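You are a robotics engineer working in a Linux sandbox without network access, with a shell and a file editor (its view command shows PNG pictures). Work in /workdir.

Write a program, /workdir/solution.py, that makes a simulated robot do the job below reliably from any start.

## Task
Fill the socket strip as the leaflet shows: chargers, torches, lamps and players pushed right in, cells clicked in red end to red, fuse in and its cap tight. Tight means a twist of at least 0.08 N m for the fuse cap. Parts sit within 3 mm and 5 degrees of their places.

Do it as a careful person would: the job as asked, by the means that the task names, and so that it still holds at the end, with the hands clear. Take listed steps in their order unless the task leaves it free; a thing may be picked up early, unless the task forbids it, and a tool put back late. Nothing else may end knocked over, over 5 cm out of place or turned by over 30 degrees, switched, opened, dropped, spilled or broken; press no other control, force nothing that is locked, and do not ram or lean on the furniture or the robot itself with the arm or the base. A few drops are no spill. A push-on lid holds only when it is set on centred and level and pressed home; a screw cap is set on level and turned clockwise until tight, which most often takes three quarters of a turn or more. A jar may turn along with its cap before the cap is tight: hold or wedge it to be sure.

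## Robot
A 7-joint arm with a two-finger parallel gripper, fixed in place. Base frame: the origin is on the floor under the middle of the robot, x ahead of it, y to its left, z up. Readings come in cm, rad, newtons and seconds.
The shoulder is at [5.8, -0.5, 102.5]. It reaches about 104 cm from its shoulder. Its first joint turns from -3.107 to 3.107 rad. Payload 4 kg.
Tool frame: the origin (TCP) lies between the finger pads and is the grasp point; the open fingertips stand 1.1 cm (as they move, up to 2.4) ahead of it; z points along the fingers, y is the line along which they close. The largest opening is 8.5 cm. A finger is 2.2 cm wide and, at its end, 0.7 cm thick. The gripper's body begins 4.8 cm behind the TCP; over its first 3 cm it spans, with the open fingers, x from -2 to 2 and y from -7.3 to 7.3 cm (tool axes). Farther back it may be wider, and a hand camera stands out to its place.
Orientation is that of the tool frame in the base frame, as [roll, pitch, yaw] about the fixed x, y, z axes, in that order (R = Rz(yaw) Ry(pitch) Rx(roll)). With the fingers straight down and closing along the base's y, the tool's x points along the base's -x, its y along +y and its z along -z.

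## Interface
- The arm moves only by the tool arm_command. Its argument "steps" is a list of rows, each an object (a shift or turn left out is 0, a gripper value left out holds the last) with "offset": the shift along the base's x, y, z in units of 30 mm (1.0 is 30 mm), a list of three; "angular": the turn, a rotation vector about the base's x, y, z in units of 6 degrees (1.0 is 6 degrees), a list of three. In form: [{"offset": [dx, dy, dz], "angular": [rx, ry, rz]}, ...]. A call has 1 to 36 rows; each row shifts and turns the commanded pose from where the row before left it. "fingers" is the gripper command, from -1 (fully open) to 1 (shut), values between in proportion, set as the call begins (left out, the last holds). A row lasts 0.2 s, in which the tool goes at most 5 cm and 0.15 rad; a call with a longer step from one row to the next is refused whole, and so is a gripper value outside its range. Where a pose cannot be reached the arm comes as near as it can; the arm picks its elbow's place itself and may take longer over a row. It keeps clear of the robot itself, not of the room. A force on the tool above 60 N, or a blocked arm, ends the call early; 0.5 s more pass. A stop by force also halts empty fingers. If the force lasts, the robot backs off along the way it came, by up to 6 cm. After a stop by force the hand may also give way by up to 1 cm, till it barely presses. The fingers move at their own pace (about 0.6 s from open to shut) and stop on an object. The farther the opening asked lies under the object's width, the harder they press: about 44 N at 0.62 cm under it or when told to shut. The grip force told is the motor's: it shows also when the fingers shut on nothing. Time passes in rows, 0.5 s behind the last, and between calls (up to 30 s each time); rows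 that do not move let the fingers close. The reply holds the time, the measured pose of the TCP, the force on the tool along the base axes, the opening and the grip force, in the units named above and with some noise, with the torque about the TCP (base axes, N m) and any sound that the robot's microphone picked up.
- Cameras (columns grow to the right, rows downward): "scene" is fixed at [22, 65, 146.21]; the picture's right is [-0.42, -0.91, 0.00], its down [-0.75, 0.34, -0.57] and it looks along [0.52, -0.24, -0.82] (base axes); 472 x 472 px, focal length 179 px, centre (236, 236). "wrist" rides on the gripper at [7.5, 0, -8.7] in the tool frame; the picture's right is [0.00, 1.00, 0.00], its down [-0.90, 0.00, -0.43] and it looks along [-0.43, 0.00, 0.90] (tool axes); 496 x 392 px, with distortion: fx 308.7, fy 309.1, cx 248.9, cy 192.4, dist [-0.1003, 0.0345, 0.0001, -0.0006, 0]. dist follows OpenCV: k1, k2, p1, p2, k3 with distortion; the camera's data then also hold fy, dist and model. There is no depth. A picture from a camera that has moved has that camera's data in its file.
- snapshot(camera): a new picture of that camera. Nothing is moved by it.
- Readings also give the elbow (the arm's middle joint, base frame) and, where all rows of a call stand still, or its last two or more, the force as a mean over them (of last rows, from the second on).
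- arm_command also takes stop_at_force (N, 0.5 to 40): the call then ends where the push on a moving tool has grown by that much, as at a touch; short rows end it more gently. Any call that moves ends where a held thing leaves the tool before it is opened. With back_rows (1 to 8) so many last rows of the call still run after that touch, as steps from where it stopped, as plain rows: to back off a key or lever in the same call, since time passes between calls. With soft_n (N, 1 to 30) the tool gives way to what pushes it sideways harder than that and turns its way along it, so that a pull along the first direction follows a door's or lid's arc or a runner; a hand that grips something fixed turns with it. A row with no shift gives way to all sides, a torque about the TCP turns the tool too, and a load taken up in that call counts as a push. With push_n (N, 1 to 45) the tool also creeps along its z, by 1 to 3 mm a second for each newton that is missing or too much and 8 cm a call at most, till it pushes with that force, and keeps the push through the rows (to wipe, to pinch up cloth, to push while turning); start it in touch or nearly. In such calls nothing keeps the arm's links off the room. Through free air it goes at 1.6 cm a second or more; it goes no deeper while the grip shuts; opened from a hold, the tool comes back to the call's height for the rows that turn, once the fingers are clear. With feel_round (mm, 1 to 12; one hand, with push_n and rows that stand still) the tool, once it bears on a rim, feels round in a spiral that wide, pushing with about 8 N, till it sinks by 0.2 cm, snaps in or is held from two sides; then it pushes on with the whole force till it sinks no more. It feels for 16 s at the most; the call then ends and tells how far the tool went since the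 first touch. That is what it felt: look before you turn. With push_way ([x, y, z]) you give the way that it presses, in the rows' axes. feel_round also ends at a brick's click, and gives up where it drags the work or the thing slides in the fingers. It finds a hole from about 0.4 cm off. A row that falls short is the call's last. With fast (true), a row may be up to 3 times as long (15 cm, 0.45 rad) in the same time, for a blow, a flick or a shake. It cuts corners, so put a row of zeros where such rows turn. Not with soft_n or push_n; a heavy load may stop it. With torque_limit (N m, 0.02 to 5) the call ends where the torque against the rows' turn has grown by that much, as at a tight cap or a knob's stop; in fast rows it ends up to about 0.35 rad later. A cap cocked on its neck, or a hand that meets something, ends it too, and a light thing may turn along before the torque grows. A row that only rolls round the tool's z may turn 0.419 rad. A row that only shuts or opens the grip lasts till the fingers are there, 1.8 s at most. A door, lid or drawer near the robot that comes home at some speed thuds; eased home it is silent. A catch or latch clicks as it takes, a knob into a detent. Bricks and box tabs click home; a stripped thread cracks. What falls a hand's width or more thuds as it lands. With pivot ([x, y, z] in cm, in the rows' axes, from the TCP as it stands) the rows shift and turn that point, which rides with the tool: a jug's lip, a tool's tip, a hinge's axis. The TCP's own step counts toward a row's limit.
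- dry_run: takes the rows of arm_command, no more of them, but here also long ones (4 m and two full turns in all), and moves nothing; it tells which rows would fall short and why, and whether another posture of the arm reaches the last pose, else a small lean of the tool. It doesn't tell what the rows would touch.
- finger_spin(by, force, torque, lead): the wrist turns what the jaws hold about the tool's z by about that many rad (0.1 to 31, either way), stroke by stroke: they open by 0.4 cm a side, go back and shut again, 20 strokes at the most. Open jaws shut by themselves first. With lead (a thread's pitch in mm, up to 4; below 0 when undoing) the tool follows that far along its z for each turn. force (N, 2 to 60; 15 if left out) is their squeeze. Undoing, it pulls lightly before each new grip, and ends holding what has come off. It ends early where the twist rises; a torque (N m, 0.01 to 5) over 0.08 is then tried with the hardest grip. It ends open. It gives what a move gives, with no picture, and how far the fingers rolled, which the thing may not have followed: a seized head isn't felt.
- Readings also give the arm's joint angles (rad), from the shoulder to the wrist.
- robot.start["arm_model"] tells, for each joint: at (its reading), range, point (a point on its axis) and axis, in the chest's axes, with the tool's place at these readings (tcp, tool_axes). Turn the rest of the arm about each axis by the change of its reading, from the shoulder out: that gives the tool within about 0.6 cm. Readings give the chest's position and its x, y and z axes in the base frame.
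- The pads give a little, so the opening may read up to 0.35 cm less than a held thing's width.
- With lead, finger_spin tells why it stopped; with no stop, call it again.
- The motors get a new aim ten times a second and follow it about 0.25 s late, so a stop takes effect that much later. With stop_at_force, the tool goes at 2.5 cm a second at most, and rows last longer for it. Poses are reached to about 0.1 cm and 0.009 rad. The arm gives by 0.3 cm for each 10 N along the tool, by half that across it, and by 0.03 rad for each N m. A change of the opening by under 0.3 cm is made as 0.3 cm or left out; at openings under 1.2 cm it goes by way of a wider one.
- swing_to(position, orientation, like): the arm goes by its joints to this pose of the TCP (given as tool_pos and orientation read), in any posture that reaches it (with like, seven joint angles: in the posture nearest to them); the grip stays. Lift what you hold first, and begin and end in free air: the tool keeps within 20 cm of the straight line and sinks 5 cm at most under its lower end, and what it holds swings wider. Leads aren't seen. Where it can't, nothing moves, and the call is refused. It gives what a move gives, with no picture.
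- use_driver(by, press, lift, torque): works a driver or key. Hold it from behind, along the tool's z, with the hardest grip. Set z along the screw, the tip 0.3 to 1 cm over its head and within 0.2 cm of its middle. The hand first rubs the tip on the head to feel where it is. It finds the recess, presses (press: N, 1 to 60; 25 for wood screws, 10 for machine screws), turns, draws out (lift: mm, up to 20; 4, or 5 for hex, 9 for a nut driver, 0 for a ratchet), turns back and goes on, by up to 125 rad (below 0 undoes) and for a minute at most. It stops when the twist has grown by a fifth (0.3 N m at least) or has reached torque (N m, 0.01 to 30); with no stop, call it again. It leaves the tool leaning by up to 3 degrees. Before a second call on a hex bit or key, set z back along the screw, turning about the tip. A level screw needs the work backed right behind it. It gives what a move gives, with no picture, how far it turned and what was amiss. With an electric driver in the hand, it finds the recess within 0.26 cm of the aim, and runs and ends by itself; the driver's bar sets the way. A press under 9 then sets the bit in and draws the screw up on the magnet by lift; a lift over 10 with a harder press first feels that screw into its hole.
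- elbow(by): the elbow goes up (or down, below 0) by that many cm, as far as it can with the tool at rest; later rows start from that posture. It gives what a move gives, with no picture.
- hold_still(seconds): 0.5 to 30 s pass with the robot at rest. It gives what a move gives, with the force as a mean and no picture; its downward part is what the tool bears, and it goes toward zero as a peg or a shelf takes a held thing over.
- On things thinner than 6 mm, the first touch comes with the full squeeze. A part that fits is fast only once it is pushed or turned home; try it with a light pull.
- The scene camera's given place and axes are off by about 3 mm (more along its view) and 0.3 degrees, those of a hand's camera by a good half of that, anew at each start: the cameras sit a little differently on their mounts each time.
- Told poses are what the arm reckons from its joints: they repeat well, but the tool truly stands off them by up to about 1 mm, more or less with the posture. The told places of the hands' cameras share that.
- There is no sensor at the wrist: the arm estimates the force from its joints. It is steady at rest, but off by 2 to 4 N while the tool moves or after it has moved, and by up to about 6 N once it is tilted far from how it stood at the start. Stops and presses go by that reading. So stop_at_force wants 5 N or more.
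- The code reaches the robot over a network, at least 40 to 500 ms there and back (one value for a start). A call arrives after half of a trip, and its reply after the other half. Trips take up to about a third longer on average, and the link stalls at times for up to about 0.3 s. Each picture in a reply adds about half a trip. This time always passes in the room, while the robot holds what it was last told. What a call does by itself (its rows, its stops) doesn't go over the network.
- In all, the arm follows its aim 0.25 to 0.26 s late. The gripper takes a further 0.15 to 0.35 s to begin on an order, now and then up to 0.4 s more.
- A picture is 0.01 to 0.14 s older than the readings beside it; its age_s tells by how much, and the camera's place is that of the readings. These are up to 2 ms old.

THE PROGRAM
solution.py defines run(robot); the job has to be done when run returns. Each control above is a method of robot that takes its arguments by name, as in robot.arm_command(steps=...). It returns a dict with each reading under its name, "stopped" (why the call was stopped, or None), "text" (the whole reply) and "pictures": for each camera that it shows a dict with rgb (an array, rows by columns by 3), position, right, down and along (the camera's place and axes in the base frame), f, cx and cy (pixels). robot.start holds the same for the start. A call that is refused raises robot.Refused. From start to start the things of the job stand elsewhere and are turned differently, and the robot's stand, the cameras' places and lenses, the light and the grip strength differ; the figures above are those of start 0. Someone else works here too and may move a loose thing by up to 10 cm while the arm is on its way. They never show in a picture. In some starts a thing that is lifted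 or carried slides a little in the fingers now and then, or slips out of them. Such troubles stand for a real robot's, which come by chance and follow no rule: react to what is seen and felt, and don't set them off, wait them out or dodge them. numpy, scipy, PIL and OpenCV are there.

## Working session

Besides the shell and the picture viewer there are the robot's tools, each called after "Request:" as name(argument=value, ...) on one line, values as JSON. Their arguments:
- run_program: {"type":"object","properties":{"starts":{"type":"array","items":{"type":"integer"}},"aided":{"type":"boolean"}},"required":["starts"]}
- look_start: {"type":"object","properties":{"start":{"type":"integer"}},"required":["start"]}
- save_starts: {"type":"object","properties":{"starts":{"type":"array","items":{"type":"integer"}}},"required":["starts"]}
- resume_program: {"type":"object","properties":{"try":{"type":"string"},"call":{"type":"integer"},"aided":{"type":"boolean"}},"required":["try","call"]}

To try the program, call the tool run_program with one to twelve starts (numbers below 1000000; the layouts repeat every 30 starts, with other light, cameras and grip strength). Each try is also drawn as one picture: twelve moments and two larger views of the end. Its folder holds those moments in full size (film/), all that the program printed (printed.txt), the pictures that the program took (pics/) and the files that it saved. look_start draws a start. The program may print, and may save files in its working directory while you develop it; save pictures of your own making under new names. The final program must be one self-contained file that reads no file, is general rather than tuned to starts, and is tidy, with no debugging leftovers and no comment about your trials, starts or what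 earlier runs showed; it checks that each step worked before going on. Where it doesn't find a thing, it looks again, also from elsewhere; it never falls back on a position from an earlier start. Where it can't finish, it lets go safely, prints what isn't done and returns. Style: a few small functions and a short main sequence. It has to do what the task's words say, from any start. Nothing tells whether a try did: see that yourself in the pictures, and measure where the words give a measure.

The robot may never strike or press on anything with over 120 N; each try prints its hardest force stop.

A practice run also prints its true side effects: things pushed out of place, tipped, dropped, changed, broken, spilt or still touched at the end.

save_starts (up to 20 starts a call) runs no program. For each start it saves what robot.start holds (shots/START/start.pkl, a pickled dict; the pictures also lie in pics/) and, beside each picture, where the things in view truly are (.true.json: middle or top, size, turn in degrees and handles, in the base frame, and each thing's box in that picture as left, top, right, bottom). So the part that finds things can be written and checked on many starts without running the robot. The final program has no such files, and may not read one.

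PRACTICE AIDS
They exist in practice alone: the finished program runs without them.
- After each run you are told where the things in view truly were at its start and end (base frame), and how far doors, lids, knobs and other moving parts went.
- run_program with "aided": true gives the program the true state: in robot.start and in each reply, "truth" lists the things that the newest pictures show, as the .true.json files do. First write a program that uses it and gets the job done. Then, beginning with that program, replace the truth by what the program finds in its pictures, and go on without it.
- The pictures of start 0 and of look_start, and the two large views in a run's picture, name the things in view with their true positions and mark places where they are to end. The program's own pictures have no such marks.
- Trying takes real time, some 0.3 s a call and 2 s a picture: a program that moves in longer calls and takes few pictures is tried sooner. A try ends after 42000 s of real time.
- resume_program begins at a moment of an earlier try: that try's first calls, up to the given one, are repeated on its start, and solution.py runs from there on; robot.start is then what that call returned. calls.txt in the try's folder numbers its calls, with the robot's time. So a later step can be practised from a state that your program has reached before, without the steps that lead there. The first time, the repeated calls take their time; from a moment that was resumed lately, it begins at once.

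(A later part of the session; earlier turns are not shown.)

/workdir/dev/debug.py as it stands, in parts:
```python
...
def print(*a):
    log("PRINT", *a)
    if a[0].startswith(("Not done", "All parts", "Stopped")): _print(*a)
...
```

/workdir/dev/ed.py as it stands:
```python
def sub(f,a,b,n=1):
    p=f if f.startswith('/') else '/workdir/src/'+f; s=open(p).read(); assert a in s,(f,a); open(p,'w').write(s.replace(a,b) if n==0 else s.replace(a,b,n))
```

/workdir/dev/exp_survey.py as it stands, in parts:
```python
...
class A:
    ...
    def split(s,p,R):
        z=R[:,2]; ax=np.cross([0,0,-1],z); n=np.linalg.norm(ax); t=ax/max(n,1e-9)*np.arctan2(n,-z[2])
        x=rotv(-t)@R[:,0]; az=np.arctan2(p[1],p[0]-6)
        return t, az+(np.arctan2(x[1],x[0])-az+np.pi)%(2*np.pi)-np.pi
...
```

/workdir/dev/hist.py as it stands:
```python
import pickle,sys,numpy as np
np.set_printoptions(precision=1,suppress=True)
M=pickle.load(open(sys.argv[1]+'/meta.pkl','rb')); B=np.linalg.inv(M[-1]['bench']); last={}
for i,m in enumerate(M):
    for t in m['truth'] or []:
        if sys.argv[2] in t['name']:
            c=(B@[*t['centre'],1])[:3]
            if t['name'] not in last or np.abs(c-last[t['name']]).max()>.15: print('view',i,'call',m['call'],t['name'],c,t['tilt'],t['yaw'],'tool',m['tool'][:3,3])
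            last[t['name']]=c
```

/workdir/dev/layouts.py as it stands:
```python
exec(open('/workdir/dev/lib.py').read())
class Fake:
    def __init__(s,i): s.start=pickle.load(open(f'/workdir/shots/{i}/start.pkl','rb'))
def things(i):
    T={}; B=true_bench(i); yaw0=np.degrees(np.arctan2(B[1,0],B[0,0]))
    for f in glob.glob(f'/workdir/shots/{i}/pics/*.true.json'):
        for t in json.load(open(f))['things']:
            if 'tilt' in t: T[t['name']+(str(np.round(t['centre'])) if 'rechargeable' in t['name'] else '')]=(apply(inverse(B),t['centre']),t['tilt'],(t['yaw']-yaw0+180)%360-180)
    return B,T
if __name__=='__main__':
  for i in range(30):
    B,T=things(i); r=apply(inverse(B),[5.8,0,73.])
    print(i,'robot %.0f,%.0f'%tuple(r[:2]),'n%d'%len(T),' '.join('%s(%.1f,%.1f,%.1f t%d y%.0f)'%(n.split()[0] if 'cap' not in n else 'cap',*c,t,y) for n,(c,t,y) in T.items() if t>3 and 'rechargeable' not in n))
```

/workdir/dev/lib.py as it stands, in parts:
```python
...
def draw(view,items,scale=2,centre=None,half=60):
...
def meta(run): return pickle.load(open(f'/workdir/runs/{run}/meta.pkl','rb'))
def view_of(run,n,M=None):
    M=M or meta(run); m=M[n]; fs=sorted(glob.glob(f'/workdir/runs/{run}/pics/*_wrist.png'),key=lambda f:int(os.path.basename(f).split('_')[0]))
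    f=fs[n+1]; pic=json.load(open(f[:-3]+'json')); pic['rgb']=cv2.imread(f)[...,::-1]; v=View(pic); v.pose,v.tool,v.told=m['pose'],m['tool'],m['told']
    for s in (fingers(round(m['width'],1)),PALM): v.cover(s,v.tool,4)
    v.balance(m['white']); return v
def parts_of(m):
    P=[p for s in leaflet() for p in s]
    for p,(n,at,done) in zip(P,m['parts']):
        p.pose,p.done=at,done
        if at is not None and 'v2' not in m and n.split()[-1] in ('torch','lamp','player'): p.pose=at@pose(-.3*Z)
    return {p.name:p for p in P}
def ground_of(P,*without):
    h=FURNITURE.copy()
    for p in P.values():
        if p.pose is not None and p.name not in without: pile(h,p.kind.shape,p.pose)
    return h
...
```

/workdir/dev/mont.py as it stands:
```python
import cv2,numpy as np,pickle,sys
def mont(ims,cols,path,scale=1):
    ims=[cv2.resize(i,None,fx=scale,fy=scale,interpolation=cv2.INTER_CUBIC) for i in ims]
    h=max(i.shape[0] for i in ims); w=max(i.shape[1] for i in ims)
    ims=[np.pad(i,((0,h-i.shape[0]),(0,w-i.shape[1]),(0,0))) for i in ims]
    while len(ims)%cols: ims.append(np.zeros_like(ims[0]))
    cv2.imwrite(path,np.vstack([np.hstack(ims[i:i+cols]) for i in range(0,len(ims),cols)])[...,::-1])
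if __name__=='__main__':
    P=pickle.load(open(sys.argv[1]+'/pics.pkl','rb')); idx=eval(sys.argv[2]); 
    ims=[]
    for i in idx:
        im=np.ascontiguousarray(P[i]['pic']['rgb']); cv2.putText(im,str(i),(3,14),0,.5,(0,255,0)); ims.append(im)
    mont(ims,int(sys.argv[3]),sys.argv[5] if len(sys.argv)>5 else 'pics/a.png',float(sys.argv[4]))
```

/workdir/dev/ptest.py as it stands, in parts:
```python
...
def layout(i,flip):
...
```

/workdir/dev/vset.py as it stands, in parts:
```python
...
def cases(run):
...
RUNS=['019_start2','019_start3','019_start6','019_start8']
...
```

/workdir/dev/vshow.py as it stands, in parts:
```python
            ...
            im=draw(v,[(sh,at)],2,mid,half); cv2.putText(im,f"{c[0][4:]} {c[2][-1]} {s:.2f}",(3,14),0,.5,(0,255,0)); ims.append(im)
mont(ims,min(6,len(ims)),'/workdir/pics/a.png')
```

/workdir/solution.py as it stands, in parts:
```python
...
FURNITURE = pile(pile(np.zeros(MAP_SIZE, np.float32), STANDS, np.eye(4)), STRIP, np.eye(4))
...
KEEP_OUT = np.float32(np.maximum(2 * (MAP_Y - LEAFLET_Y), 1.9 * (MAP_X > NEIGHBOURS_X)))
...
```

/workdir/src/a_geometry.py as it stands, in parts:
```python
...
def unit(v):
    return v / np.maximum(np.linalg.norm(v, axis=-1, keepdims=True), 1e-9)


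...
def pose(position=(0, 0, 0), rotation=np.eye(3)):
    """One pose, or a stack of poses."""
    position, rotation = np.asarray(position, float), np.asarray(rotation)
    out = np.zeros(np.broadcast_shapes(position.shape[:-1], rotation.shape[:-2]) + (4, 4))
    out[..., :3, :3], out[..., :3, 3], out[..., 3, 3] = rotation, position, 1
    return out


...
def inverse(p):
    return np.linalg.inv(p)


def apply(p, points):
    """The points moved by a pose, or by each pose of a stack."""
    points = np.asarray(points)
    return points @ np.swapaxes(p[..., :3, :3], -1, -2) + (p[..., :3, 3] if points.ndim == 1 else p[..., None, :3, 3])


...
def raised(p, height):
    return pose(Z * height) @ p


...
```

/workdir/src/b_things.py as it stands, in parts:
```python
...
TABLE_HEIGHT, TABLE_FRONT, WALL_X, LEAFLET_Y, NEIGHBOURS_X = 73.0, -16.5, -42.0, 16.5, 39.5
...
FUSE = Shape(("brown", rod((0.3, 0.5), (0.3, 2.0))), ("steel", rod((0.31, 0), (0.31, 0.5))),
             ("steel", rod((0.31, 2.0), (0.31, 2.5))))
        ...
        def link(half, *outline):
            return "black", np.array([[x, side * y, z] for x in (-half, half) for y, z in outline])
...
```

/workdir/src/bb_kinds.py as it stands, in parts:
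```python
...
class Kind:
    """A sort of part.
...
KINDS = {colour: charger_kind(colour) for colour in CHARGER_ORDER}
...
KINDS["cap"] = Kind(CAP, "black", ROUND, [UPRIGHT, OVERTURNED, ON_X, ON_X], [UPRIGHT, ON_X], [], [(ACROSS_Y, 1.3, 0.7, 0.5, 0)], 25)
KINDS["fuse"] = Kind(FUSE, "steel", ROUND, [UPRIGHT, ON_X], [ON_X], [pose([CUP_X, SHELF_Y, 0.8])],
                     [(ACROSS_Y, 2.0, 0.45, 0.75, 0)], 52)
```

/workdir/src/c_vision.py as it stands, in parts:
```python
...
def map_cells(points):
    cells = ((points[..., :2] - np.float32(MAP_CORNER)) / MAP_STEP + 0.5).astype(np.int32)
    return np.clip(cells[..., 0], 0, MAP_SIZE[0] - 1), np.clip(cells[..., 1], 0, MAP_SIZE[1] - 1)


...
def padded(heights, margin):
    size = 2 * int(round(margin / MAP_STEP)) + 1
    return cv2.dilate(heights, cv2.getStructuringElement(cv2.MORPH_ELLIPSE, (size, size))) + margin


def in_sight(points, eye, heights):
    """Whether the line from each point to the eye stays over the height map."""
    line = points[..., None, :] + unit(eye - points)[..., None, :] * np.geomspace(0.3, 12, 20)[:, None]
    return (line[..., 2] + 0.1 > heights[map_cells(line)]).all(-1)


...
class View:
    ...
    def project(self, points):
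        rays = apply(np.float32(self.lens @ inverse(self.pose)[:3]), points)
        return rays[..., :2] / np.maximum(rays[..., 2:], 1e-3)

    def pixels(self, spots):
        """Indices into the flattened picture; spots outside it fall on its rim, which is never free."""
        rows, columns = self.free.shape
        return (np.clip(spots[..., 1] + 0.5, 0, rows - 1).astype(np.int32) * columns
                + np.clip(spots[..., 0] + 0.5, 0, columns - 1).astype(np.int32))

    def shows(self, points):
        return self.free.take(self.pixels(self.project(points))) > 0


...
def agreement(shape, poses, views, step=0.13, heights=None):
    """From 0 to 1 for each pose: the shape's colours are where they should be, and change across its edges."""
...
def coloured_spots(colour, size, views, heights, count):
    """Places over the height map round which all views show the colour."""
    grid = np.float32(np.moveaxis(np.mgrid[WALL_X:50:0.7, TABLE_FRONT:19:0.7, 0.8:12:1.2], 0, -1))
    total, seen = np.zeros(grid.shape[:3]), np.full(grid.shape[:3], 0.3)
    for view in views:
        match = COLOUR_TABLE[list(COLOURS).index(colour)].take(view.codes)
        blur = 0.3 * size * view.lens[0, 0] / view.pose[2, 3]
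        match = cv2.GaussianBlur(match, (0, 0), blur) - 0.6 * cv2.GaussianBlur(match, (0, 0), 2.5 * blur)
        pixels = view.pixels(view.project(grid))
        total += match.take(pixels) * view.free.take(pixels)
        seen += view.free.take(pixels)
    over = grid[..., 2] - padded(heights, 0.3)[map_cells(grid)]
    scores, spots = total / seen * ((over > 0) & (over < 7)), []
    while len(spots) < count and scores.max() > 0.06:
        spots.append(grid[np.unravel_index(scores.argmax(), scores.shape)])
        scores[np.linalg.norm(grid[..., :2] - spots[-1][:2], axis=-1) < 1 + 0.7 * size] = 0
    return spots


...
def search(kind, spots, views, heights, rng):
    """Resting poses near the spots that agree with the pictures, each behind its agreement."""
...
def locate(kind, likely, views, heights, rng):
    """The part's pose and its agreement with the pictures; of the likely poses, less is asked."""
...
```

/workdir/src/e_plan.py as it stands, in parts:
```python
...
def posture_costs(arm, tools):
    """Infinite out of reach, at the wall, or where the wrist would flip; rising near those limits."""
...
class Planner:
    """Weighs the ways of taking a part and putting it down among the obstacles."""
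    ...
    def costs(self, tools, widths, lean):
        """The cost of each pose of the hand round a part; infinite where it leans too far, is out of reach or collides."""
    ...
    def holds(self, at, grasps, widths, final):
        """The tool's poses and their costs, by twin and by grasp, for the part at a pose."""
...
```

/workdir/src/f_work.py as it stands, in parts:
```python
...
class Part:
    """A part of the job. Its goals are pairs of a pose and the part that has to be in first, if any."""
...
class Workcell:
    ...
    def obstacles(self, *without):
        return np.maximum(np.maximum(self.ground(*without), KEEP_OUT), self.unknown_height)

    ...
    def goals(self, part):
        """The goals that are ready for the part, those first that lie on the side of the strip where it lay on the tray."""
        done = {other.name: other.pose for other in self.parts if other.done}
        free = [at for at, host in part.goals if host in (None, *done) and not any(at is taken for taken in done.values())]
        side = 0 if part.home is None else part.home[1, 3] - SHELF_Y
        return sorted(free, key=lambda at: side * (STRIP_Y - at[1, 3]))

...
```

```bash
cd /workdir; time python dev/ptest.py . "range(2,30)" 2>&1 | cut -c1-330
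```

```text
2a white: l10/s0 w5.2>tab(34,-1) l50/s0 w5.2>seat l0/s0 w4.8>G | red: l25/s0 w2.1>seat l10/s0 w2.1>G | yellow: NOWAY
2b white: l30/s0 w5.2>seat l0/s0 w4.8>G | red: l5/s5 w6.9>tab(34,1) l60/s0 w2.0>G | yellow: l11/s5 w6.9>tab(33,6) l60/s0 w2.1>G
3a white: l0/s0 w5.2>tab(32,4) l50/s0 w5.2>seat l0/s0 w4.8>G | yellow: l45/s0 w2.1>G
3b white: NOWAY | yellow: l25/s0 w2.0>seat l10/s0 w2.1>G
4a cap: l13/s0 w2.6>G | white: l10/s0 w5.2>tab(34,-1) l50/s0 w5.2>seat l0/s0 w4.8>G | red: l0/s0 w2.0>tab(34,1) l60/s0 w2.0>G | yellow: l11/s5 w6.9>tab(35,-9) l50/s0 w2.0>G
4b cap: l13/s0 w2.6>G | white: l40/s0 w5.2>seat l0/s0 w4.8>G | red: l0/s0 w2.0>tab(34,1) l60/s0 w2.0>G | yellow: l5/s5 w6.9>tab(35,-9) l50/s0 w2.0>G
5a white: l0/s0 w5.2>tab(32,4) l50/s0 w5.2>seat l0/s0 w4.8>G | red: l5/s5 w6.9>tab(33,6) l60/s0 w2.0>G | yellow: l37/s0 w2.0>seat l10/s0 w2.1>G
5b white: l0/s0 w5.2>tab(32,4) l50/s0 w5.2>seat l0/s0 w4.8>G | red: l5/s5 w6.9>tab(33,6) l60/s0 w2.0>G | yellow: l3/s0 w2.0>tab(35,-9) l50/s0 w2.0>G
6a teal: l30/s0 w6.8>tab(34,-11) l0/s0 w6.8>tab(36,-6) l50/s0 w6.8>seat l0/s0 w5.2>G | red: NOWAY | yellow: l30/s0 w2.0>seat l10/s0 w2.1>G
6b teal: l50/s0 w6.8>seat l0/s0 w5.2>G | red: NOWAY | yellow: l0/s0 w2.0>tab(35,-4) l40/s0 w2.0>seat l10/s0 w2.1>G
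7a red: l5/s5 w6.9>tab(35,-9) l50/s0 w2.0>G | yellow: l40/s0 w2.1>G
7b red: l5/s5 w6.9>tab(36,-3) l40/s0 w2.0>seat l10/s0 w2.1>G | yellow: l10/s0 w2.1>tab(35,-9) l50/s0 w2.0>G
8a cap: l40/s0 w2.6>tab(35,-11) l0/s0 w2.6>G | red: NOWAY
8b cap: l30/s0 w2.6>tab(33,4) l0/s0 w2.6>G | red: l5/s5 w6.9>tab(33,6) l60/s0 w2.0>G
9a yellow: l5/s5 w6.9>tab(-33,3) l50/s0 w2.0>G
9b yellow: l11/s5 w6.9>tab(-33,3) l50/s0 w2.0>G
10a red: NOWAY | yellow: l5/s5 w6.9>tab(-36,0) l40/s0 w2.0>seat l10/s0 w2.1>G
10b red: NOWAY | yellow: l5/s5 w6.9>tab(37,-13) l40/s0 w2.0>seat l10/s0 w2.1>G
11a red: l5/s0 w2.0>tab(35,-14) l40/s0 w2.1>G | yellow: l34/s0 w2.1>G
11b red: l45/s0 w2.1>G | yellow: l34/s0 w2.1>G
12a teal: l20/s0 w6.8>tab(-33,-1) l0/s0 w6.8>tab(36,-6) l50/s0 w6.8>seat l0/s0 w5.2>G | yellow: l5/s0 w2.0>tab(37,-13) l40/s0 w2.0>seat l10/s0 w2.1>G
12b teal: l50/s0 w6.8>seat l0/s0 w5.2>G | yellow: l35/s0 w2.0>seat l10/s0 w2.1>G
13a red: l45/s0 w2.1>G | yellow: l5/s5 w6.9>tab(35,-9) l50/s0 w2.0>G
13b red: l25/s0 w2.1>seat l10/s0 w2.1>G | yellow: l5/s5 w6.9>tab(35,-9) l50/s0 w2.0>G
14a red: l35/s0 w2.0>seat l10/s0 w2.1>G | yellow: l25/s0 w2.0>seat l10/s0 w2.1>G
14b red: l5/s0 w2.0>tab(35,-9) l50/s0 w2.0>G | yellow: l25/s0 w2.0>seat l10/s0 w2.1>G
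15a red: l5/s5 w6.9>tab(35,-9) l50/s0 w2.0>G | yellow: l5/s0 w2.0>tab(35,-9) l50/s0 w2.0>G
15b red: l5/s5 w6.9>tab(36,-3) l40/s0 w2.0>seat l10/s0 w2.1>G | yellow: l45/s0 w2.0>G
16a cap: l23/s6 w2.6>G | black: l3/s0 w5.2>seat l0/s0 w4.8>G | red: l5/s0 w2.0>tab(34,1) l60/s0 w2.0>G | yellow: l5/s5 w6.9>tab(-36,0) l40/s0 w2.0>seat l10/s0 w2.1>G
16b cap: l23/s6 w2.6>G | black: l13/s13 w4.8>G | red: l25/s0 w2.0>seat l10/s0 w2.1>G | yellow: l5/s5 w6.9>tab(37,-13) l40/s0 w2.0>seat l10/s0 w2.1>G
17a white: l0/s0 w5.2>tab(31,9) l50/s0 w5.2>seat l0/s0 w4.8>G | red: l35/s0 w2.1>G
17b white: l30/s0 w5.2>seat l0/s0 w4.8>G | red: l35/s0 w2.0>tab(35,-9) l50/s0 w2.0>G
18a teal: l30/s0 w6.8>seat l0/s0 w5.2>G | yellow: l45/s0 w2.0>G
18b teal: l30/s0 w6.8>seat l0/s0 w5.2>G | yellow: l35/s0 w2.0>seat l10/s0 w2.1>G
19a red: NOWAY | yellow: l35/s0 w2.0>seat l10/s0 w2.1>G
19b red: NOWAY | yellow: l25/s0 w2.0>seat l10/s0 w2.1>G
20a yellow: l5/s5 w6.9>tab(-36,0) l40/s0 w2.0>seat l10/s0 w2.1>G
20b yellow: l5/s0 w2.1>tab(37,-13) l40/s0 w2.0>seat l10/s0 w2.1>G
21a red: l24/s0 w2.0>seat l10/s0 w2.1>G | yellow: l5/s5 w6.9>tab(35,-9) l50/s0 w2.0>G
21b red: l6/s0 w2.0>tab(35,-9) l50/s0 w2.0>G | yellow: l45/s0 w2.0>G
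22a red: l2/s0 w2.0>tab(35,-14) l40/s0 w2.1>G | yellow: l25/s0 w2.0>seat l10/s0 w2.1>G
22b red: l8/s0 w2.1>tab(35,-9) l50/s0 w2.0>G | yellow: l35/s0 w2.1>G
23a yellow: l5/s5 w6.9>tab(-33,3) l50/s0 w2.0>G
23b yellow: l5/s5 w6.9>tab(-33,3) l50/s0 w2.0>G
24a yellow: l35/s0 w2.1>G
24b yellow: l45/s0 w2.0>G
25a red: l30/s0 w2.1>seat l10/s0 w2.1>G | yellow: l5/s0 w2.0>tab(-37,-6) l40/s0 w2.0>seat l10/s0 w2.1>G
25b red: l0/s0 w2.0>tab(35,-9) l50/s0 w2.0>G | yellow: l45/s0 w2.1>G
26a teal: l20/s0 w6.8>tab(36,-6) l50/s0 w6.8>seat l0/s0 w5.2>G | red: l5/s5 w6.9>tab(35,-9) l50/s0 w2.0>G | yellow: l30/s0 w2.0>seat l10/s0 w2.1>G
26b teal: l10/s0 w6.8>tab(36,-6) l50/s0 w6.8>seat l0/s0 w5.2>G | red: l5/s5 w6.9>tab(37,-8) l40/s0 w2.0>seat l10/s0 w2.1>G | yellow: l0/s0 w2.0>tab(31,5) l40/s0 w2.0>seat l10/s0 w2.1>G
27a cap: l24/s0 w2.6>G | teal: l40/s0 w6.8>seat l0/s0 w5.2>G | red: l5/s5 w6.9>tab(35,-14) l40/s0 w2.1>G | yellow: l5/s5 w6.9>tab(35,-9) l50/s0 w2.0>G
27b cap: l24/s0 w2.6>G | teal: l0/s0 w6.8>tab(34,-11) l40/s0 w6.8>seat l0/s0 w5.2>G | red: l5/s5 w6.9>tab(35,-9) l50/s0 w2.0>G | yellow: l5/s5 w6.9>tab(35,-14) l40/s0 w2.1>G
28a teal: l30/s0 w6.8>seat l0/s0 w5.2>G | white: l0/s0 w5.2>tab(36,-6) l50/s0 w5.2>seat l10/s0 w5.2>G | red: NOWAY | yellow: l5/s5 w6.9>tab(-36,0) l40/s0 w2.0>seat l10/s0 w2.1>G
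28b teal: l10/s0 w6.8>tab(36,-11) l50/s0 w6.8>seat l0/s0 w5.2>G | white: l0/s0 w5.2>tab(36,-6) l50/s0 w5.2>seat l10/s0 w5.2>G | red: NOWAY | yellow: l5/s5 w6.9>tab(37,-13) l40/s0 w2.0>seat l10/s0 w2.1>G
29a red: l5/s0 w2.0>tab(37,-11) l40/s0 w2.1>G | yellow: l5/s5 w6.9>tab(37,-13) l40/s0 w2.0>seat l10/s0 w2.1>G
29b red: l35/s0 w2.1>G | yellow: l25/s0 w2.1>seat l10/s0 w2.1>G
real	2m43.125s
user	5m12.399s
sys	0m2.748s
```

```bash
cd /workdir && cat > dev/t5.py <<'E'
exec(open('/workdir/dev/ptest.py').read().split("import re\n")[0])
for i,flip,name in ((6,0,'red'),(6,1,'red'),(10,0,'red'),(10,1,'red'),(19,0,'red'),(28,0,'red'),(28,1,'red'),(8,0,'red'),(2,0,'yellow'),(3,1,'white')):
    c,steps=layout(i,flip)
    for s in steps:
        for p in sorted(s,key=Part.toppled):
            if p.name.startswith(name): break
            p.pose,p.done=c.goals(p)[0],True
        else: continue
        break
    P=Planner(c.arm,p.kind,c.obstacles(p)); g,w,own=p.kind.grasps
    tools,tk=P.holds(p.pose,g,w,False); on=P.holds(c.goals(p)[0],g,w,True)[1]
    P0=Planner(c.arm,p.kind,np.maximum(FURNITURE,KEEP_OUT)); tk0=P0.holds(p.pose,g,w,False)[1]
    P1=Planner(c.arm,p.kind,FURNITURE*0); tk1=P1.holds(p.pose,g,w,False)[1]
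    r=apply(inverse(c.arm.bench),[5.8,0,73.])
    print(i,flip,name,'mid',p.middle,'axis',p.pose[:3,2],'robot',r[:2],'dist %.0f'%np.linalg.norm((p.middle-r)[:2]),'take',np.isfinite(tk).sum(),'bare',np.isfinite(tk0).sum(),'flat',np.isfinite(tk1).sum(),'goal',np.isfinite(on).sum())
E
python dev/t5.py
```

```text
6 0 red mid [-14.1  -12.95   0.8 ] axis [ 1.   -0.03  0.09] robot [ -8.02 -61.89] dist 49 take 54 bare 58 flat 318 goal 0
6 1 red mid [-14.1  -12.95   0.8 ] axis [-1.    0.03  0.09] robot [ -8.02 -61.89] dist 49 take 20 bare 50 flat 302 goal 0
10 0 red mid [-16.01 -15.57   0.6 ] axis [0.07 1.   0.  ] robot [ -2.93 -61.89] dist 48 take 78 bare 88 flat 128 goal 0
10 1 red mid [-16.01 -15.57   0.6 ] axis [-0.07 -1.    0.  ] robot [ -2.93 -61.89] dist 48 take 94 bare 98 flat 136 goal 0
19 0 red mid [-14.25  -4.61   0.8 ] axis [-0.99 -0.1   0.09] robot [ -8.02 -61.89] dist 58 take 2 bare 4 flat 302 goal 0
28 0 red mid [ -7.1  -12.88   0.8 ] axis [-0.99 -0.14  0.09] robot [ -8.02 -61.89] dist 49 take 118 bare 154 flat 334 goal 0
28 1 red mid [ -7.1  -12.88   0.8 ] axis [0.99 0.14 0.09] robot [ -8.02 -61.89] dist 49 take 12 bare 18 flat 334 goal 0
8 0 red mid [-15.8   -4.75   0.8 ] axis [ 0.98 -0.16  0.09] robot [ -7.95 -51.92] dist 48 take 0 bare 0 flat 320 goal 572
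2 0 yellow mid [-22.66  -4.68   0.8 ] axis [-0.98 -0.16  0.09] robot [ -6.18 -56.94] dist 55 take 0 bare 0 flat 258 goal 406
3 1 white mid [-27.47   5.5    2.6 ] axis [ 0.87 -0.5   0.  ] robot [ -3.   -56.87] dist 67 take 0 bare 0 flat 131 goal 119
```

```bash
cd /workdir && cat > dev/t5.py <<'E'
exec(open('/workdir/dev/ptest.py').read().split("import re\n")[0])
for i,flip,name in ((6,0,'red'),(6,0,'yellow'),(10,0,'red'),(0,0,'yellow')):
    c,steps=layout(i,flip)
    for s in steps:
        for p in sorted(s,key=Part.toppled):
            if p.name.startswith(name): break
            p.pose,p.done=c.goals(p)[0],True
        else: continue
        break
    P=Planner(c.arm,p.kind,c.obstacles(p)); g,w,own=p.kind.grasps; goal=c.goals(p)[0]
    tools=(goal@p.kind.twins[:,None]@g).reshape(-1,4,4); W=np.tile(w,2)
    leans=np.degrees(np.arccos(-tools[:,2,2].clip(-1,1))); ok=(leans<52)&(abs(tools[:,2,1])<.5)
    a=np.isfinite(posture_costs(c.arm,tools))&ok; b=np.isfinite(posture_costs(c.arm,raised(tools,7)))&ok; b3=np.isfinite(posture_costs(c.arm,raised(tools,3)))&ok
    print(i,name,'n',ok.sum(),'reach',a.sum(),'raised3',b3.sum(),'raised',b.sum(),{float(x):int((b&(W==x)).sum()) for x in np.unique(W)})
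    cs=P.costs(tools,W,52)
    for k in np.argsort(cs)[:4]: print('   ',cs[k],W[k],tools[k,:3,3]-goal[:3,3],tools[k,:3,2],tools[k,:3,1])
    print(c.arm.link.upper,c.arm.link.lower,c.arm.link.hand,c.arm.link.shoulder)
E
python dev/t5.py
```

```text
6 red n 1512 reach 308 raised3 96 raised 156 {1.2: 0, 1.3: 0, 2.0: 0, 2.1: 156, 6.9: 0}
    inf 2.0 [0.   0.   1.87] [0. 0. 1.] [0. 1. 0.]
    inf 2.0 [0.   0.   1.87] [0. 0. 1.] [-0. -1.  0.]
    inf 2.0 [-0.25  0.    1.89] [0.17 0.   0.98] [0. 1. 0.]
    inf 2.0 [-0.25  0.    1.89] [0.17 0.   0.98] [-0. -1.  0.]
42.08337676565416 31.437658945920262 30.950093699373515 [  6.01  -0.01 102.47]
6 yellow n 1512 reach 438 raised3 386 raised 186 {1.2: 6, 1.3: 6, 2.0: 0, 2.1: 174, 6.9: 0}
    4.196784774600619 2.1 [0.   0.25 7.51] [ 0.    0.17 -0.98] [ 1. -0.  0.]
    4.196784774600622 2.1 [0.   0.25 7.51] [ 0.    0.17 -0.98] [ 1. -0.  0.]
    4.197148704058526 2.1 [ 0.   -0.39  7.4 ] [ 0.    0.17 -0.98] [ 1. -0.  0.]
    4.197148704058528 2.1 [ 0.   -0.39  7.4 ] [ 0.    0.17 -0.98] [ 1. -0.  0.]
42.08337676565416 31.437658945920262 30.950093699373515 [  6.01  -0.01 102.47]
10 red n 1512 reach 438 raised3 378 raised 180 {1.2: 6, 1.3: 6, 2.0: 0, 2.1: 168, 6.9: 0}
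    inf 2.0 [0.   0.   1.87] [0. 0. 1.] [0. 1. 0.]
    inf 2.0 [0.   0.   1.87] [0. 0. 1.] [-0. -1.  0.]
    inf 2.0 [-0.25  0.    1.89] [0.17 0.   0.98] [0. 1. 0.]
    inf 2.0 [-0.25  0.    1.89] [0.17 0.   0.98] [-0. -1.  0.]
42.07872306517069 31.443421160834774 30.95005492726215 [  6.01   0.01 102.47]
0 yellow n 1512 reach 226 raised3 102 raised 116 {1.2: 0, 1.3: 0, 2.0: 0, 2.1: 116, 6.9: 0}
    4.185532595608758 2.1 [0.   0.25 7.51] [ 0.    0.17 -0.98] [ 1. -0.  0.]
    4.185532595608761 2.1 [0.   0.25 7.51] [ 0.    0.17 -0.98] [ 1. -0.  0.]
    4.185551649102945 2.1 [ 0.   -0.39  7.4 ] [ 0.    0.17 -0.98] [ 1. -0.  0.]
    4.185551649102948 2.1 [ 0.   -0.39  7.4 ] [ 0.    0.17 -0.98] [ 1. -0.  0.]
42.08588386189364 31.44660772005501 30.950029079150944 [  6.    -0.01 102.47]
```

```bash
cd /workdir && grep -n "fuse" runs/019_start8/log.txt | grep -v "cap" | cut -c1-170 | head -30; python dev/hist.py 019_start8 fuse | head -20
```

```text
21:  54   find fuse 0.69 at [24.33 -8.52  2.05] tilt 0 err [-0.05 -0.01  0.08] true tilt 0 views [13, 14]
22:  54 == FIT fuse #29
23:  76   find fuse 0.71 at [24.3  -8.53  2.01] tilt 0 err [-0.08 -0.02  0.04] true tilt 0 views [15, 16]Traceback (most recent call last):
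  File "/workdir/dev/hist.py", line 3, in <module>
    M=pickle.load(open(sys.argv[1]+'/meta.pkl','rb')); B=np.linalg.inv(M[-1]['bench']); last={}
                  ~~~~^^^^^^^^^^^^^^^^^^^^^^^^^^^^^^
FileNotFoundError: [Errno 2] No such file or directory: '019_start8/meta.pkl'
```

```bash
cd /workdir && python dev/hist.py runs/019_start8 fuse | head -20; sed -n 22,48p runs/019_start8/log.txt | cut -c1-150; cat dev/vset.py | head -60
```

```text
view 0 call 2 fuse [24.4 -8.5  2.1] 0 -45.0 tool [-0.  -6.  34.9]
view 0 call 2 fuse cap [ 28.5 -14.3   1.3] 90 -44.0 tool [-0.  -6.  34.9]
view 18 call 42 fuse [-22.5   9.6   7.5] 2 -45.0 tool [-22.4   9.5  10.5]
view 19 call 44 fuse [-22.6   9.4   8.1] 31 -48.0 tool [-23.3   7.9  10.6]
view 20 call 53 fuse [-24.    4.8   0.3] 90 -65.0 tool [ 31.2 -14.8   9.2]
view 23 call 64 fuse cap [ 34.8 -11.4   3.1] 2 45.0 tool [ 33.1 -10.8   5. ]
view 25 call 74 fuse cap [ 34.  -11.2   1.1] 0 53.0 tool [ 37.  -13.4   9.5]
view 28 call 88 fuse cap [-22.3   9.2   8.4] 0 142.0 tool [-22.3   9.3  10.5]
view 30 call 140 fuse cap [-22.3   9.5   5.1] 0 142.0 tool [ 2.7  0.8 12.2]
  54 == FIT fuse #29
  76   find fuse 0.71 at [24.3  -8.53  2.01] tilt 0 err [-0.08 -0.02  0.04] true tilt 0 views [15, 16]
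  76   plan [24.28 -8.54  4.96] lean 0 slant 0 yaw 60 w 0.6 -> goal 0.3s
  83       lag [ 0.1   0.23 -0.01] 0.3 [ 0.39  0.85  0.42  1.5  -0.4   0.88  0.42]
  85       lag [ 0.06 -0.02 -0.03] 0.3 [ 0.38  0.85  0.41  1.52 -0.41  0.84  0.43]
  94   hold 0.50 moved [ -0.08   0.     0.67   0.   -31.22   0.  ] w 0.63 at [-22.44   9.54   6.78] tilt 31 err [ 0.03 -0.07 -0.61] true tilt 2 view 1
  96   hold 0.57 moved [ 0.01  0.    0.01  0.   -0.03  0.  ] w 0.63 at [-22.42   9.56   7.4 ] tilt 0 err [ 0.12  0.16 -0.58] true tilt 31 view 19
  98   put [-23.23   7.94   7.52] lean 31 slant 0 yaw 60
  99       lag [-0.04  0.05  0.01] 0.4 [ 1.69  0.89  0.75  1.62 -0.25  0.46 -0.79]
  99       #47 arm_command z 8.17 F [-1.3, -0.8, 1.3] Tz 0.3 w 0.63 stopped in row 15: the force on the tool changed by as much as was ask 
 102       #48 arm_command z 7.54 F [-1.1, -0.1, 0.5] Tz 0.29 w 0.59 stopped in row 3: it sank and bears again, or is held from two sides;  {'went': [
 117 == FIT fuse cap #51
 127   find fuse cap 0.74 at [ 28.35 -14.24   1.24] tilt 91 err [-0.11  0.08  0.07] true tilt 90 views [20, 21]
 127   plan [ 28.33 -15.93   2.95] lean 41 slant 0 yaw -91 w 2.6 -> [ 34.8  -11.2    0.01   0.     0.   -45.  ] 8.8s
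 148       lag [ 0.18  0.27 -0.02] 0.4 [-0.9   1.04 -0.8   2.02 -1.28  0.   -0.58]
 150       lag [-0.04 -0.08 -0.07] 0.1 [-0.94  1.1  -0.85  2.03 -1.25 -0.06 -0.56]
 158   hold 0.75 moved [ 0.19  0.    0.02  0.   22.44  0.  ] w 2.55 at [ 34.87 -11.36   3.21] tilt 22 err [0.1  0.07 0.24] true tilt 2 view 23
 161   hold 0.78 moved [-0.03  0.    0.01  0.03 -0.29  0.01] w 2.55 at [ 34.72 -11.38   3.06] tilt 0 err [0.09 0.05 0.19] true tilt 22 view 24
 162   put [ 33.72 -11.2    3.31] lean 28 slant 0 yaw 0
 163       lag [-0.07 -0.2   0.03] 0.3 [-0.17  0.93 -0.59  1.7  -1.77 -0.86  1.1 ]
 163       #69 arm_command z 3.75 F [-1.2, -0.4, 0.1] Tz 0.26 w 2.55 stopped in row 9: the force on the tool changed by as much as was aske 
 170 == FIT fuse cap #72
 176   find fuse cap 0.64 at [ 33.89 -11.13   1.03] tilt 1 err [-0.1   0.09  0.06] true tilt 0 views [25, 26]
 176   plan [ 33.91 -11.11   2.95] lean 1 slant -0 yaw 45 w 2.6 -> goal 0.2s
 182       lag [ 0.01  0.01 -0.14] 0.3 [-0.45  1.19 -1.02  1.27 -2.15 -1.22  2.55]
 184       lag [ 0.03 -0.01  0.04] 0.2 [-0.46  1.2  -1.01  1.28 -2.13 -1.19  2.53]
 187       #84 arm_command z 10.39 F [-1.0, 0.7, -0.1] Tz 0.13 w 2.62  {'out of reach, approached as far as the arm can': 'row 32 (row 32: joint 7 at 
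# offline vision test on the finds of earlier debug runs.  vset.py close|survey NAMEREGEX [runs]
exec(open('/workdir/dev/lib.py').read())
import re
from multiprocessing import Pool
def tr(m,name,mid=None):
    key="rechargeable" if name.startswith("cell") else "fuse cap" if name=="fuse cap" else name.split()[0]
    T=[t for t in m['truth'] or [] if (t['name']=='fuse' if name=='fuse' else t['name'].startswith(key))]
    if not T: return None
    t=min(T,key=lambda t:0 if mid is None else np.linalg.norm(apply(inverse(m['bench']),t['centre'])-mid))
    c=apply(inverse(m['bench']),t['centre']); return c,t['tilt'],t['yaw']
def cases(run):
    out=[]; survey=False; last=None
    for l in open(f'/workdir/runs/{run}/log.txt'):
        g=re.search(r'  find (.*?) (\d\.\d\d) .*views \[(\d+), (\d+)\]',l)
        if '== SURVEY' in l: survey=True; last=None
        if g:
            b=int(g[4])
            if survey and last is not None and b!=last: survey=False
            last=b; out.append((run,g[1],list(range(b-7,b+1)) if survey else [b-1,b]))
        elif '== FIT' in l: survey=False
    return out
MS={}
@lru_cache(maxsize=20)
def V(run,n): return view_of(run,n,MS[run])
def setup(case):
    run,name,ns=case; M=MS.setdefault(run,None) or MS.__setitem__(run,meta(run)) or MS[run]
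    P=parts_of(M[min(ns[-1]+1,len(M)-1)]); old=parts_of(M[ns[-1]])[name]; g=ground_of(P,name); return M[ns[-1]],P[name],old,g,[V(run,n) for n in ns]
def one(case):
    m,part,old,ground,views=setup(case); k=part.kind; mid=k.shape.middle
    likely=[s for s in k.seats if ground[map_cells(apply(s,mid))]<apply(s,mid)[2]]
    t0=time.process_time(); score,at=locate(k,likely+[old.pose]*(old.pose is not None),views,ground,np.random.default_rng(0)); dt=time.process_time()-t0
    t=tr(m,case[1],None if at is None else apply(at,mid))
    if t is None: return None
    if at is None: return case,0,np.full(3,99.),0,t,dt,at
    e=apply(at,mid)-t[0]
    return case,score,e,angle(at[:3,2],Z),t,dt,at
def select(mode,pat,runs):
    C=[c for r in runs for c in cases(r) if re.search(pat,c[1]) and (len(c[2])==2)==(mode=='close')]; out=[]; seen={}
    for c in C:
        MS.setdefault(c[0],None) or MS.__setitem__(c[0],meta(c[0])); t=tr(MS[c[0]][c[2][-1]],c[1])
        key=(c[0],c[1],None if t is None else tuple(t[0].round())); seen[key]=seen.get(key,0)+1
        if seen[key]<=2: out.append(c)
    return out
RUNS=['019_start2','019_start3','019_start6','019_start8']
if __name__=='__main__':
    mode,pat=sys.argv[1:3]; C=select(mode,pat,sys.argv[3:] or RUNS); lim=(.22,4) if mode=='close' else (.6,15)
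    with Pool(2) as p: R=[r for r in p.map(one,C,chunksize=8) if r]
    pickle.dump(R,open('/tmp/vset.pkl','wb')); bad=0
    for c,s,e,tilt,t,dt,at in R:
        if abs(e).max()>lim[0] or (abs(tilt-t[1])>lim[1] and 'cell' not in c[1] and not(c[1]=='fuse' and tilt>170)) or s<.42:
            bad+=1; print(c[0][4:],c[1],c[2][-1],'%.2f'%s,'err',e,'tilt %.0f/%d'%(tilt,t[1]),'at',t[0].round(1))
    E=np.array([r[2] for r in R]); print(len(R),'cases',bad,'listed; median abs err',np.median(abs(E),0),'score %.2f'%np.median([r[1] for r in R]),'cpu %.1f'%np.mean([r[5] for r in R]))
```

```bash
cd /workdir && cat > dev/t6.py <<'E'
exec(open('/workdir/dev/lib.py').read())
run='019_start8'; M=meta(run); p=np.array([-24,4.8,.3]); ims=[]; sel=[]
for n in range(20,len(M)):
    m=M[n]; e=m['pose'][:3,3]; q=apply(inverse(m['pose']),p)
    if q[2]>0 and abs(q[0]/q[2])<.7 and abs(q[1]/q[2])<.55 and in_sight(p,e,ground_of(parts_of(m))):
        v=view_of(run,n,M)
        if v.shows(p): sel.append((np.linalg.norm(e-p),n))
sel.sort(); print(len(sel),[(round(d),n) for d,n in sel[:40]])
for d,n in sel[:8]+sel[-4:]:
    im=draw(view_of(run,n,M),[],3,p,40); cv2.putText(im,'%d %d'%(n,d),(3,14),0,.5,(0,255,0)); ims.append(im)
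mont(ims,6,'pics/a.png')
E
python dev/t6.py
```

```text
181 [(18, 88), (18, 148), (18, 158), (19, 29), (20, 40), (21, 39), (21, 28), (22, 127), (23, 137), (23, 147), (23, 157), (23, 273), (24, 375), (24, 38), (25, 33), (25, 304), (25, 180), (28, 84), (33, 37), (34, 78), (35, 67), (35, 306), (35, 387), (35, 190), (35, 275), (35, 314), (35, 395), (35, 322), (35, 90), (36, 377), (36, 403), (36, 198), (36, 171), (36, 421), (36, 330), (36, 100), (36, 283), (36, 429), (36, 206), (36, 338)]
```

View /workdir/pics/a.png

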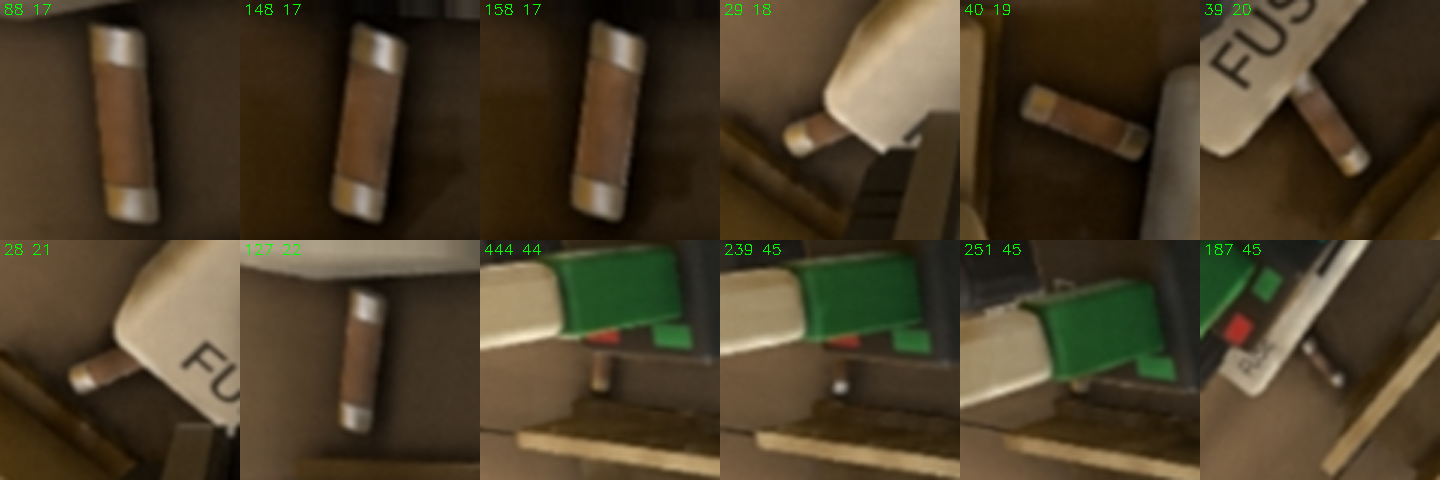

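```bash
cd /workdir && cat > dev/t6.py <<'E'
exec(open('/workdir/dev/vset.py').read().split("if __name__")[0])
run='019_start8'; M=meta(run); p=np.array([-24,4.8,.3])
S=sorted({tuple(c[2]) for c in cases(run) if len(c[2])==8}); print([s[0] for s in S])
k=KINDS['fuse']; vs=[view_of(run,n,M) for n in (88,40)]
g=ground_of(parts_of(M[88]),'fuse')
sc,at=max(search(k,[p],vs,g,np.random.default_rng(0)),key=lambda r:r[0]); print(sc,apply(at,k.shape.middle),at[:3,2])
for n in (88,40,127,37,78,67,306,35,190,275):
    v=view_of(run,n,M); t=v.tints.reshape(-1,3)/[1,1,.7]
    body=apply(at,np.outer(np.linspace(.7,1.8,8),Z))+.1*Z; side=unit(np.cross(at[:3,2],Z))
    f=lambda q:np.median(t[v.pixels(v.project(q))],0)
    print(n,f(body),f(np.vstack([body+side*.9,body-side*.9])),f(apply(at,np.outer([.25,2.25],Z))+.15*Z),'%.2f'%agreement(k.shape,at[None],[v],.13,g)[0])
for run in RUNS:
    M=meta(run); v=view_of(run,15,M); t=v.tints.reshape(-1,3)/[1,1,.7]; q=np.array([[24.36,-8.5,z] for z in (2,2.2,2.4,2.6)]); print(run,np.median(t[v.pixels(v.project(q))],0),'table',np.median(t[v.pixels(v.project(np.array([[x,-14.5,0] for x in range(18,26)])))],0))
E
python dev/t6.py
```

```text
[7, 66, 89, 99, 109, 119, 129, 139, 149, 159, 170, 189, 197, 205, 213, 223, 231, 243, 253, 261, 274, 282, 290, 305, 313, 321, 329, 337, 345, 353, 363, 376, 386, 394, 402, 410, 420, 428, 436, 446]
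0.7633051465515044 [-23.99   4.78   0.3 ] [-0.34 -0.94 -0.01]
88 [-0.74  0.26  0.27] [-1.13  0.16  0.21] [-0.21  0.05  0.02] 0.64
40 [-1.12  0.32  0.46] [-1.81  0.3   0.76] [-0.95  0.18  0.37] 0.58
127 [-0.77  0.22  0.19] [-1.18  0.15  0.19] [ 0.01 -0.02 -0.09] 0.57
37 [-0.92  0.05  0.11] [-1.15 -0.08  0.14] [-0.47 -0.12  0.02] 0.25
78 [-0.87  0.24  0.26] [-1.42  0.17  0.22] [-0.26  0.02 -0.02] 0.47
67 [-0.74  0.23  0.22] [-1.48  0.19  0.33] [-0.47  0.07  0.08] 0.51
306 [-0.74  0.23  0.2 ] [-1.26  0.16  0.21] [-0.42  0.05  0.01] 0.52
35 [-0.4   0.01  0.03] [-0.4   0.02  0.04] [-1.42  0.21  0.63] 0.20
190 [-0.75  0.27  0.27] [-1.2   0.16  0.23] [-0.17  0.04 -0.  ] 0.57
275 [-0.75  0.22  0.19] [-1.26  0.17  0.22] [-0.33  0.03 -0.01] 0.53
019_start2 [-0.86  0.22  0.37] table [-0.33  0.09  0.09]
019_start3 [-0.58  0.12  0.21] table [-0.31  0.09  0.09]
019_start6 [-0.77  0.17  0.29] table [-0.38  0.1   0.09]
019_start8 [-0.81  0.2   0.35] table [-0.32  0.1   0.1 ]
```

```bash
cd /workdir && cp -r src src_old6 && python - <<'E'
exec(open('/workdir/dev/ed.py').read())
sub('c_vision.py','''    grid = np.float32(np.moveaxis(np.mgrid[WALL_X:50:0.7, TABLE_FRONT:19:0.7, 0.8:12:1.2], 0, -1))
''','''    step = min(0.7, size / 2)
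    grid = np.float32(np.moveaxis(np.mgrid[WALL_X:50:step, TABLE_FRONT:19:step, step + 0.1:12:1.7 * step], 0, -1))
''')
sub('c_vision.py','''padded(heights, 0.3)[map_cells(grid)]
    scores, spots = total / seen * ((over > 0) & (over < 7)), []''','''padded(heights, 0.4 * step)[map_cells(grid)]
    scores, spots = total / seen * ((over > 0) & (over < 10 * step)), []''')
sub('bb_kinds.py','Kind(FUSE, "steel"','Kind(FUSE, "brown"')
E
cat > dev/t6.py <<'E'
exec(open('/workdir/dev/vset.py').read().split("if __name__")[0])
run='019_start8'; M=meta(run); p=np.array([-24,4.8,.3]); k=KINDS['fuse']; print(k.size,k.anchor)
for s in (66,89,170,189,274,305,386,436):
    vs=[view_of(run,n,M) for n in range(s,s+8)]; g=ground_of(parts_of(M[s+8]),'fuse'); t=time.process_time()
    sp=coloured_spots(k.colour,k.size,vs,g,30); r=[i for i,q in enumerate(sp) if np.linalg.norm(q-p)<1.5]
    sc,at=locate(k,[],vs,g,np.random.default_rng(0))
    print(s,'rank',r,len(sp),[tuple(q.round().astype(int).tolist()) for q in sp[:5]],'%.2f'%sc,at is not None and apply(at,k.shape.middle),'%.1fs'%(time.process_time()-t))
E
python dev/t6.py
```

```text
0.6 [0.   0.   1.25]
66 rank [0] 30 [(-24, 5, 0), (-19, -7, 2), (-18, -9, 2), (-24, -2, 3), (-19, -10, 3)] 0.65 [-23.94   4.8    0.31] 1.9s
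89 rank [0] 30 [(-24, 5, 0), (-19, -7, 2), (-4, -7, 2), (-24, -2, 3), (-19, -10, 3)] 0.72 [-23.95   4.8    0.3 ] 1.8s
170 rank [0] 30 [(-24, 4, 0), (-19, -7, 2), (-19, -10, 3), (-24, -7, 2), (-4, -7, 2)] 0.67 [-23.96   4.78   0.31] 1.7s
189 rank [0] 30 [(-24, 5, 0), (-24, -2, 3), (-23, -7, 2), (-39, -16, 0), (22, 15, 3)] 0.72 [-23.95   4.8    0.3 ] 1.7s
274 rank [0] 30 [(-24, 5, 0), (-24, -7, 2), (-25, -2, 3), (22, 16, 2), (23, 17, 0)] 0.67 [-23.97   4.78   0.31] 1.6s
305 rank [0] 30 [(-24, 5, 0), (-24, -2, 3), (-24, -7, 2), (-39, -16, 0), (20, 13, 4)] 0.69 [-23.96   4.77   0.3 ] 1.6s
386 rank [0] 30 [(-24, 5, 0), (20, 13, 6), (23, 16, 1), (22, 15, 3), (-24, -2, 3)] 0.70 [-23.95   4.81   0.3 ] 1.5s
436 rank [0] 30 [(-24, 4, 0), (-24, -2, 3), (22, 14, 3), (19, 12, 7), (22, 16, 1)] 0.65 [-23.97   4.79   0.31] 1.6s
```

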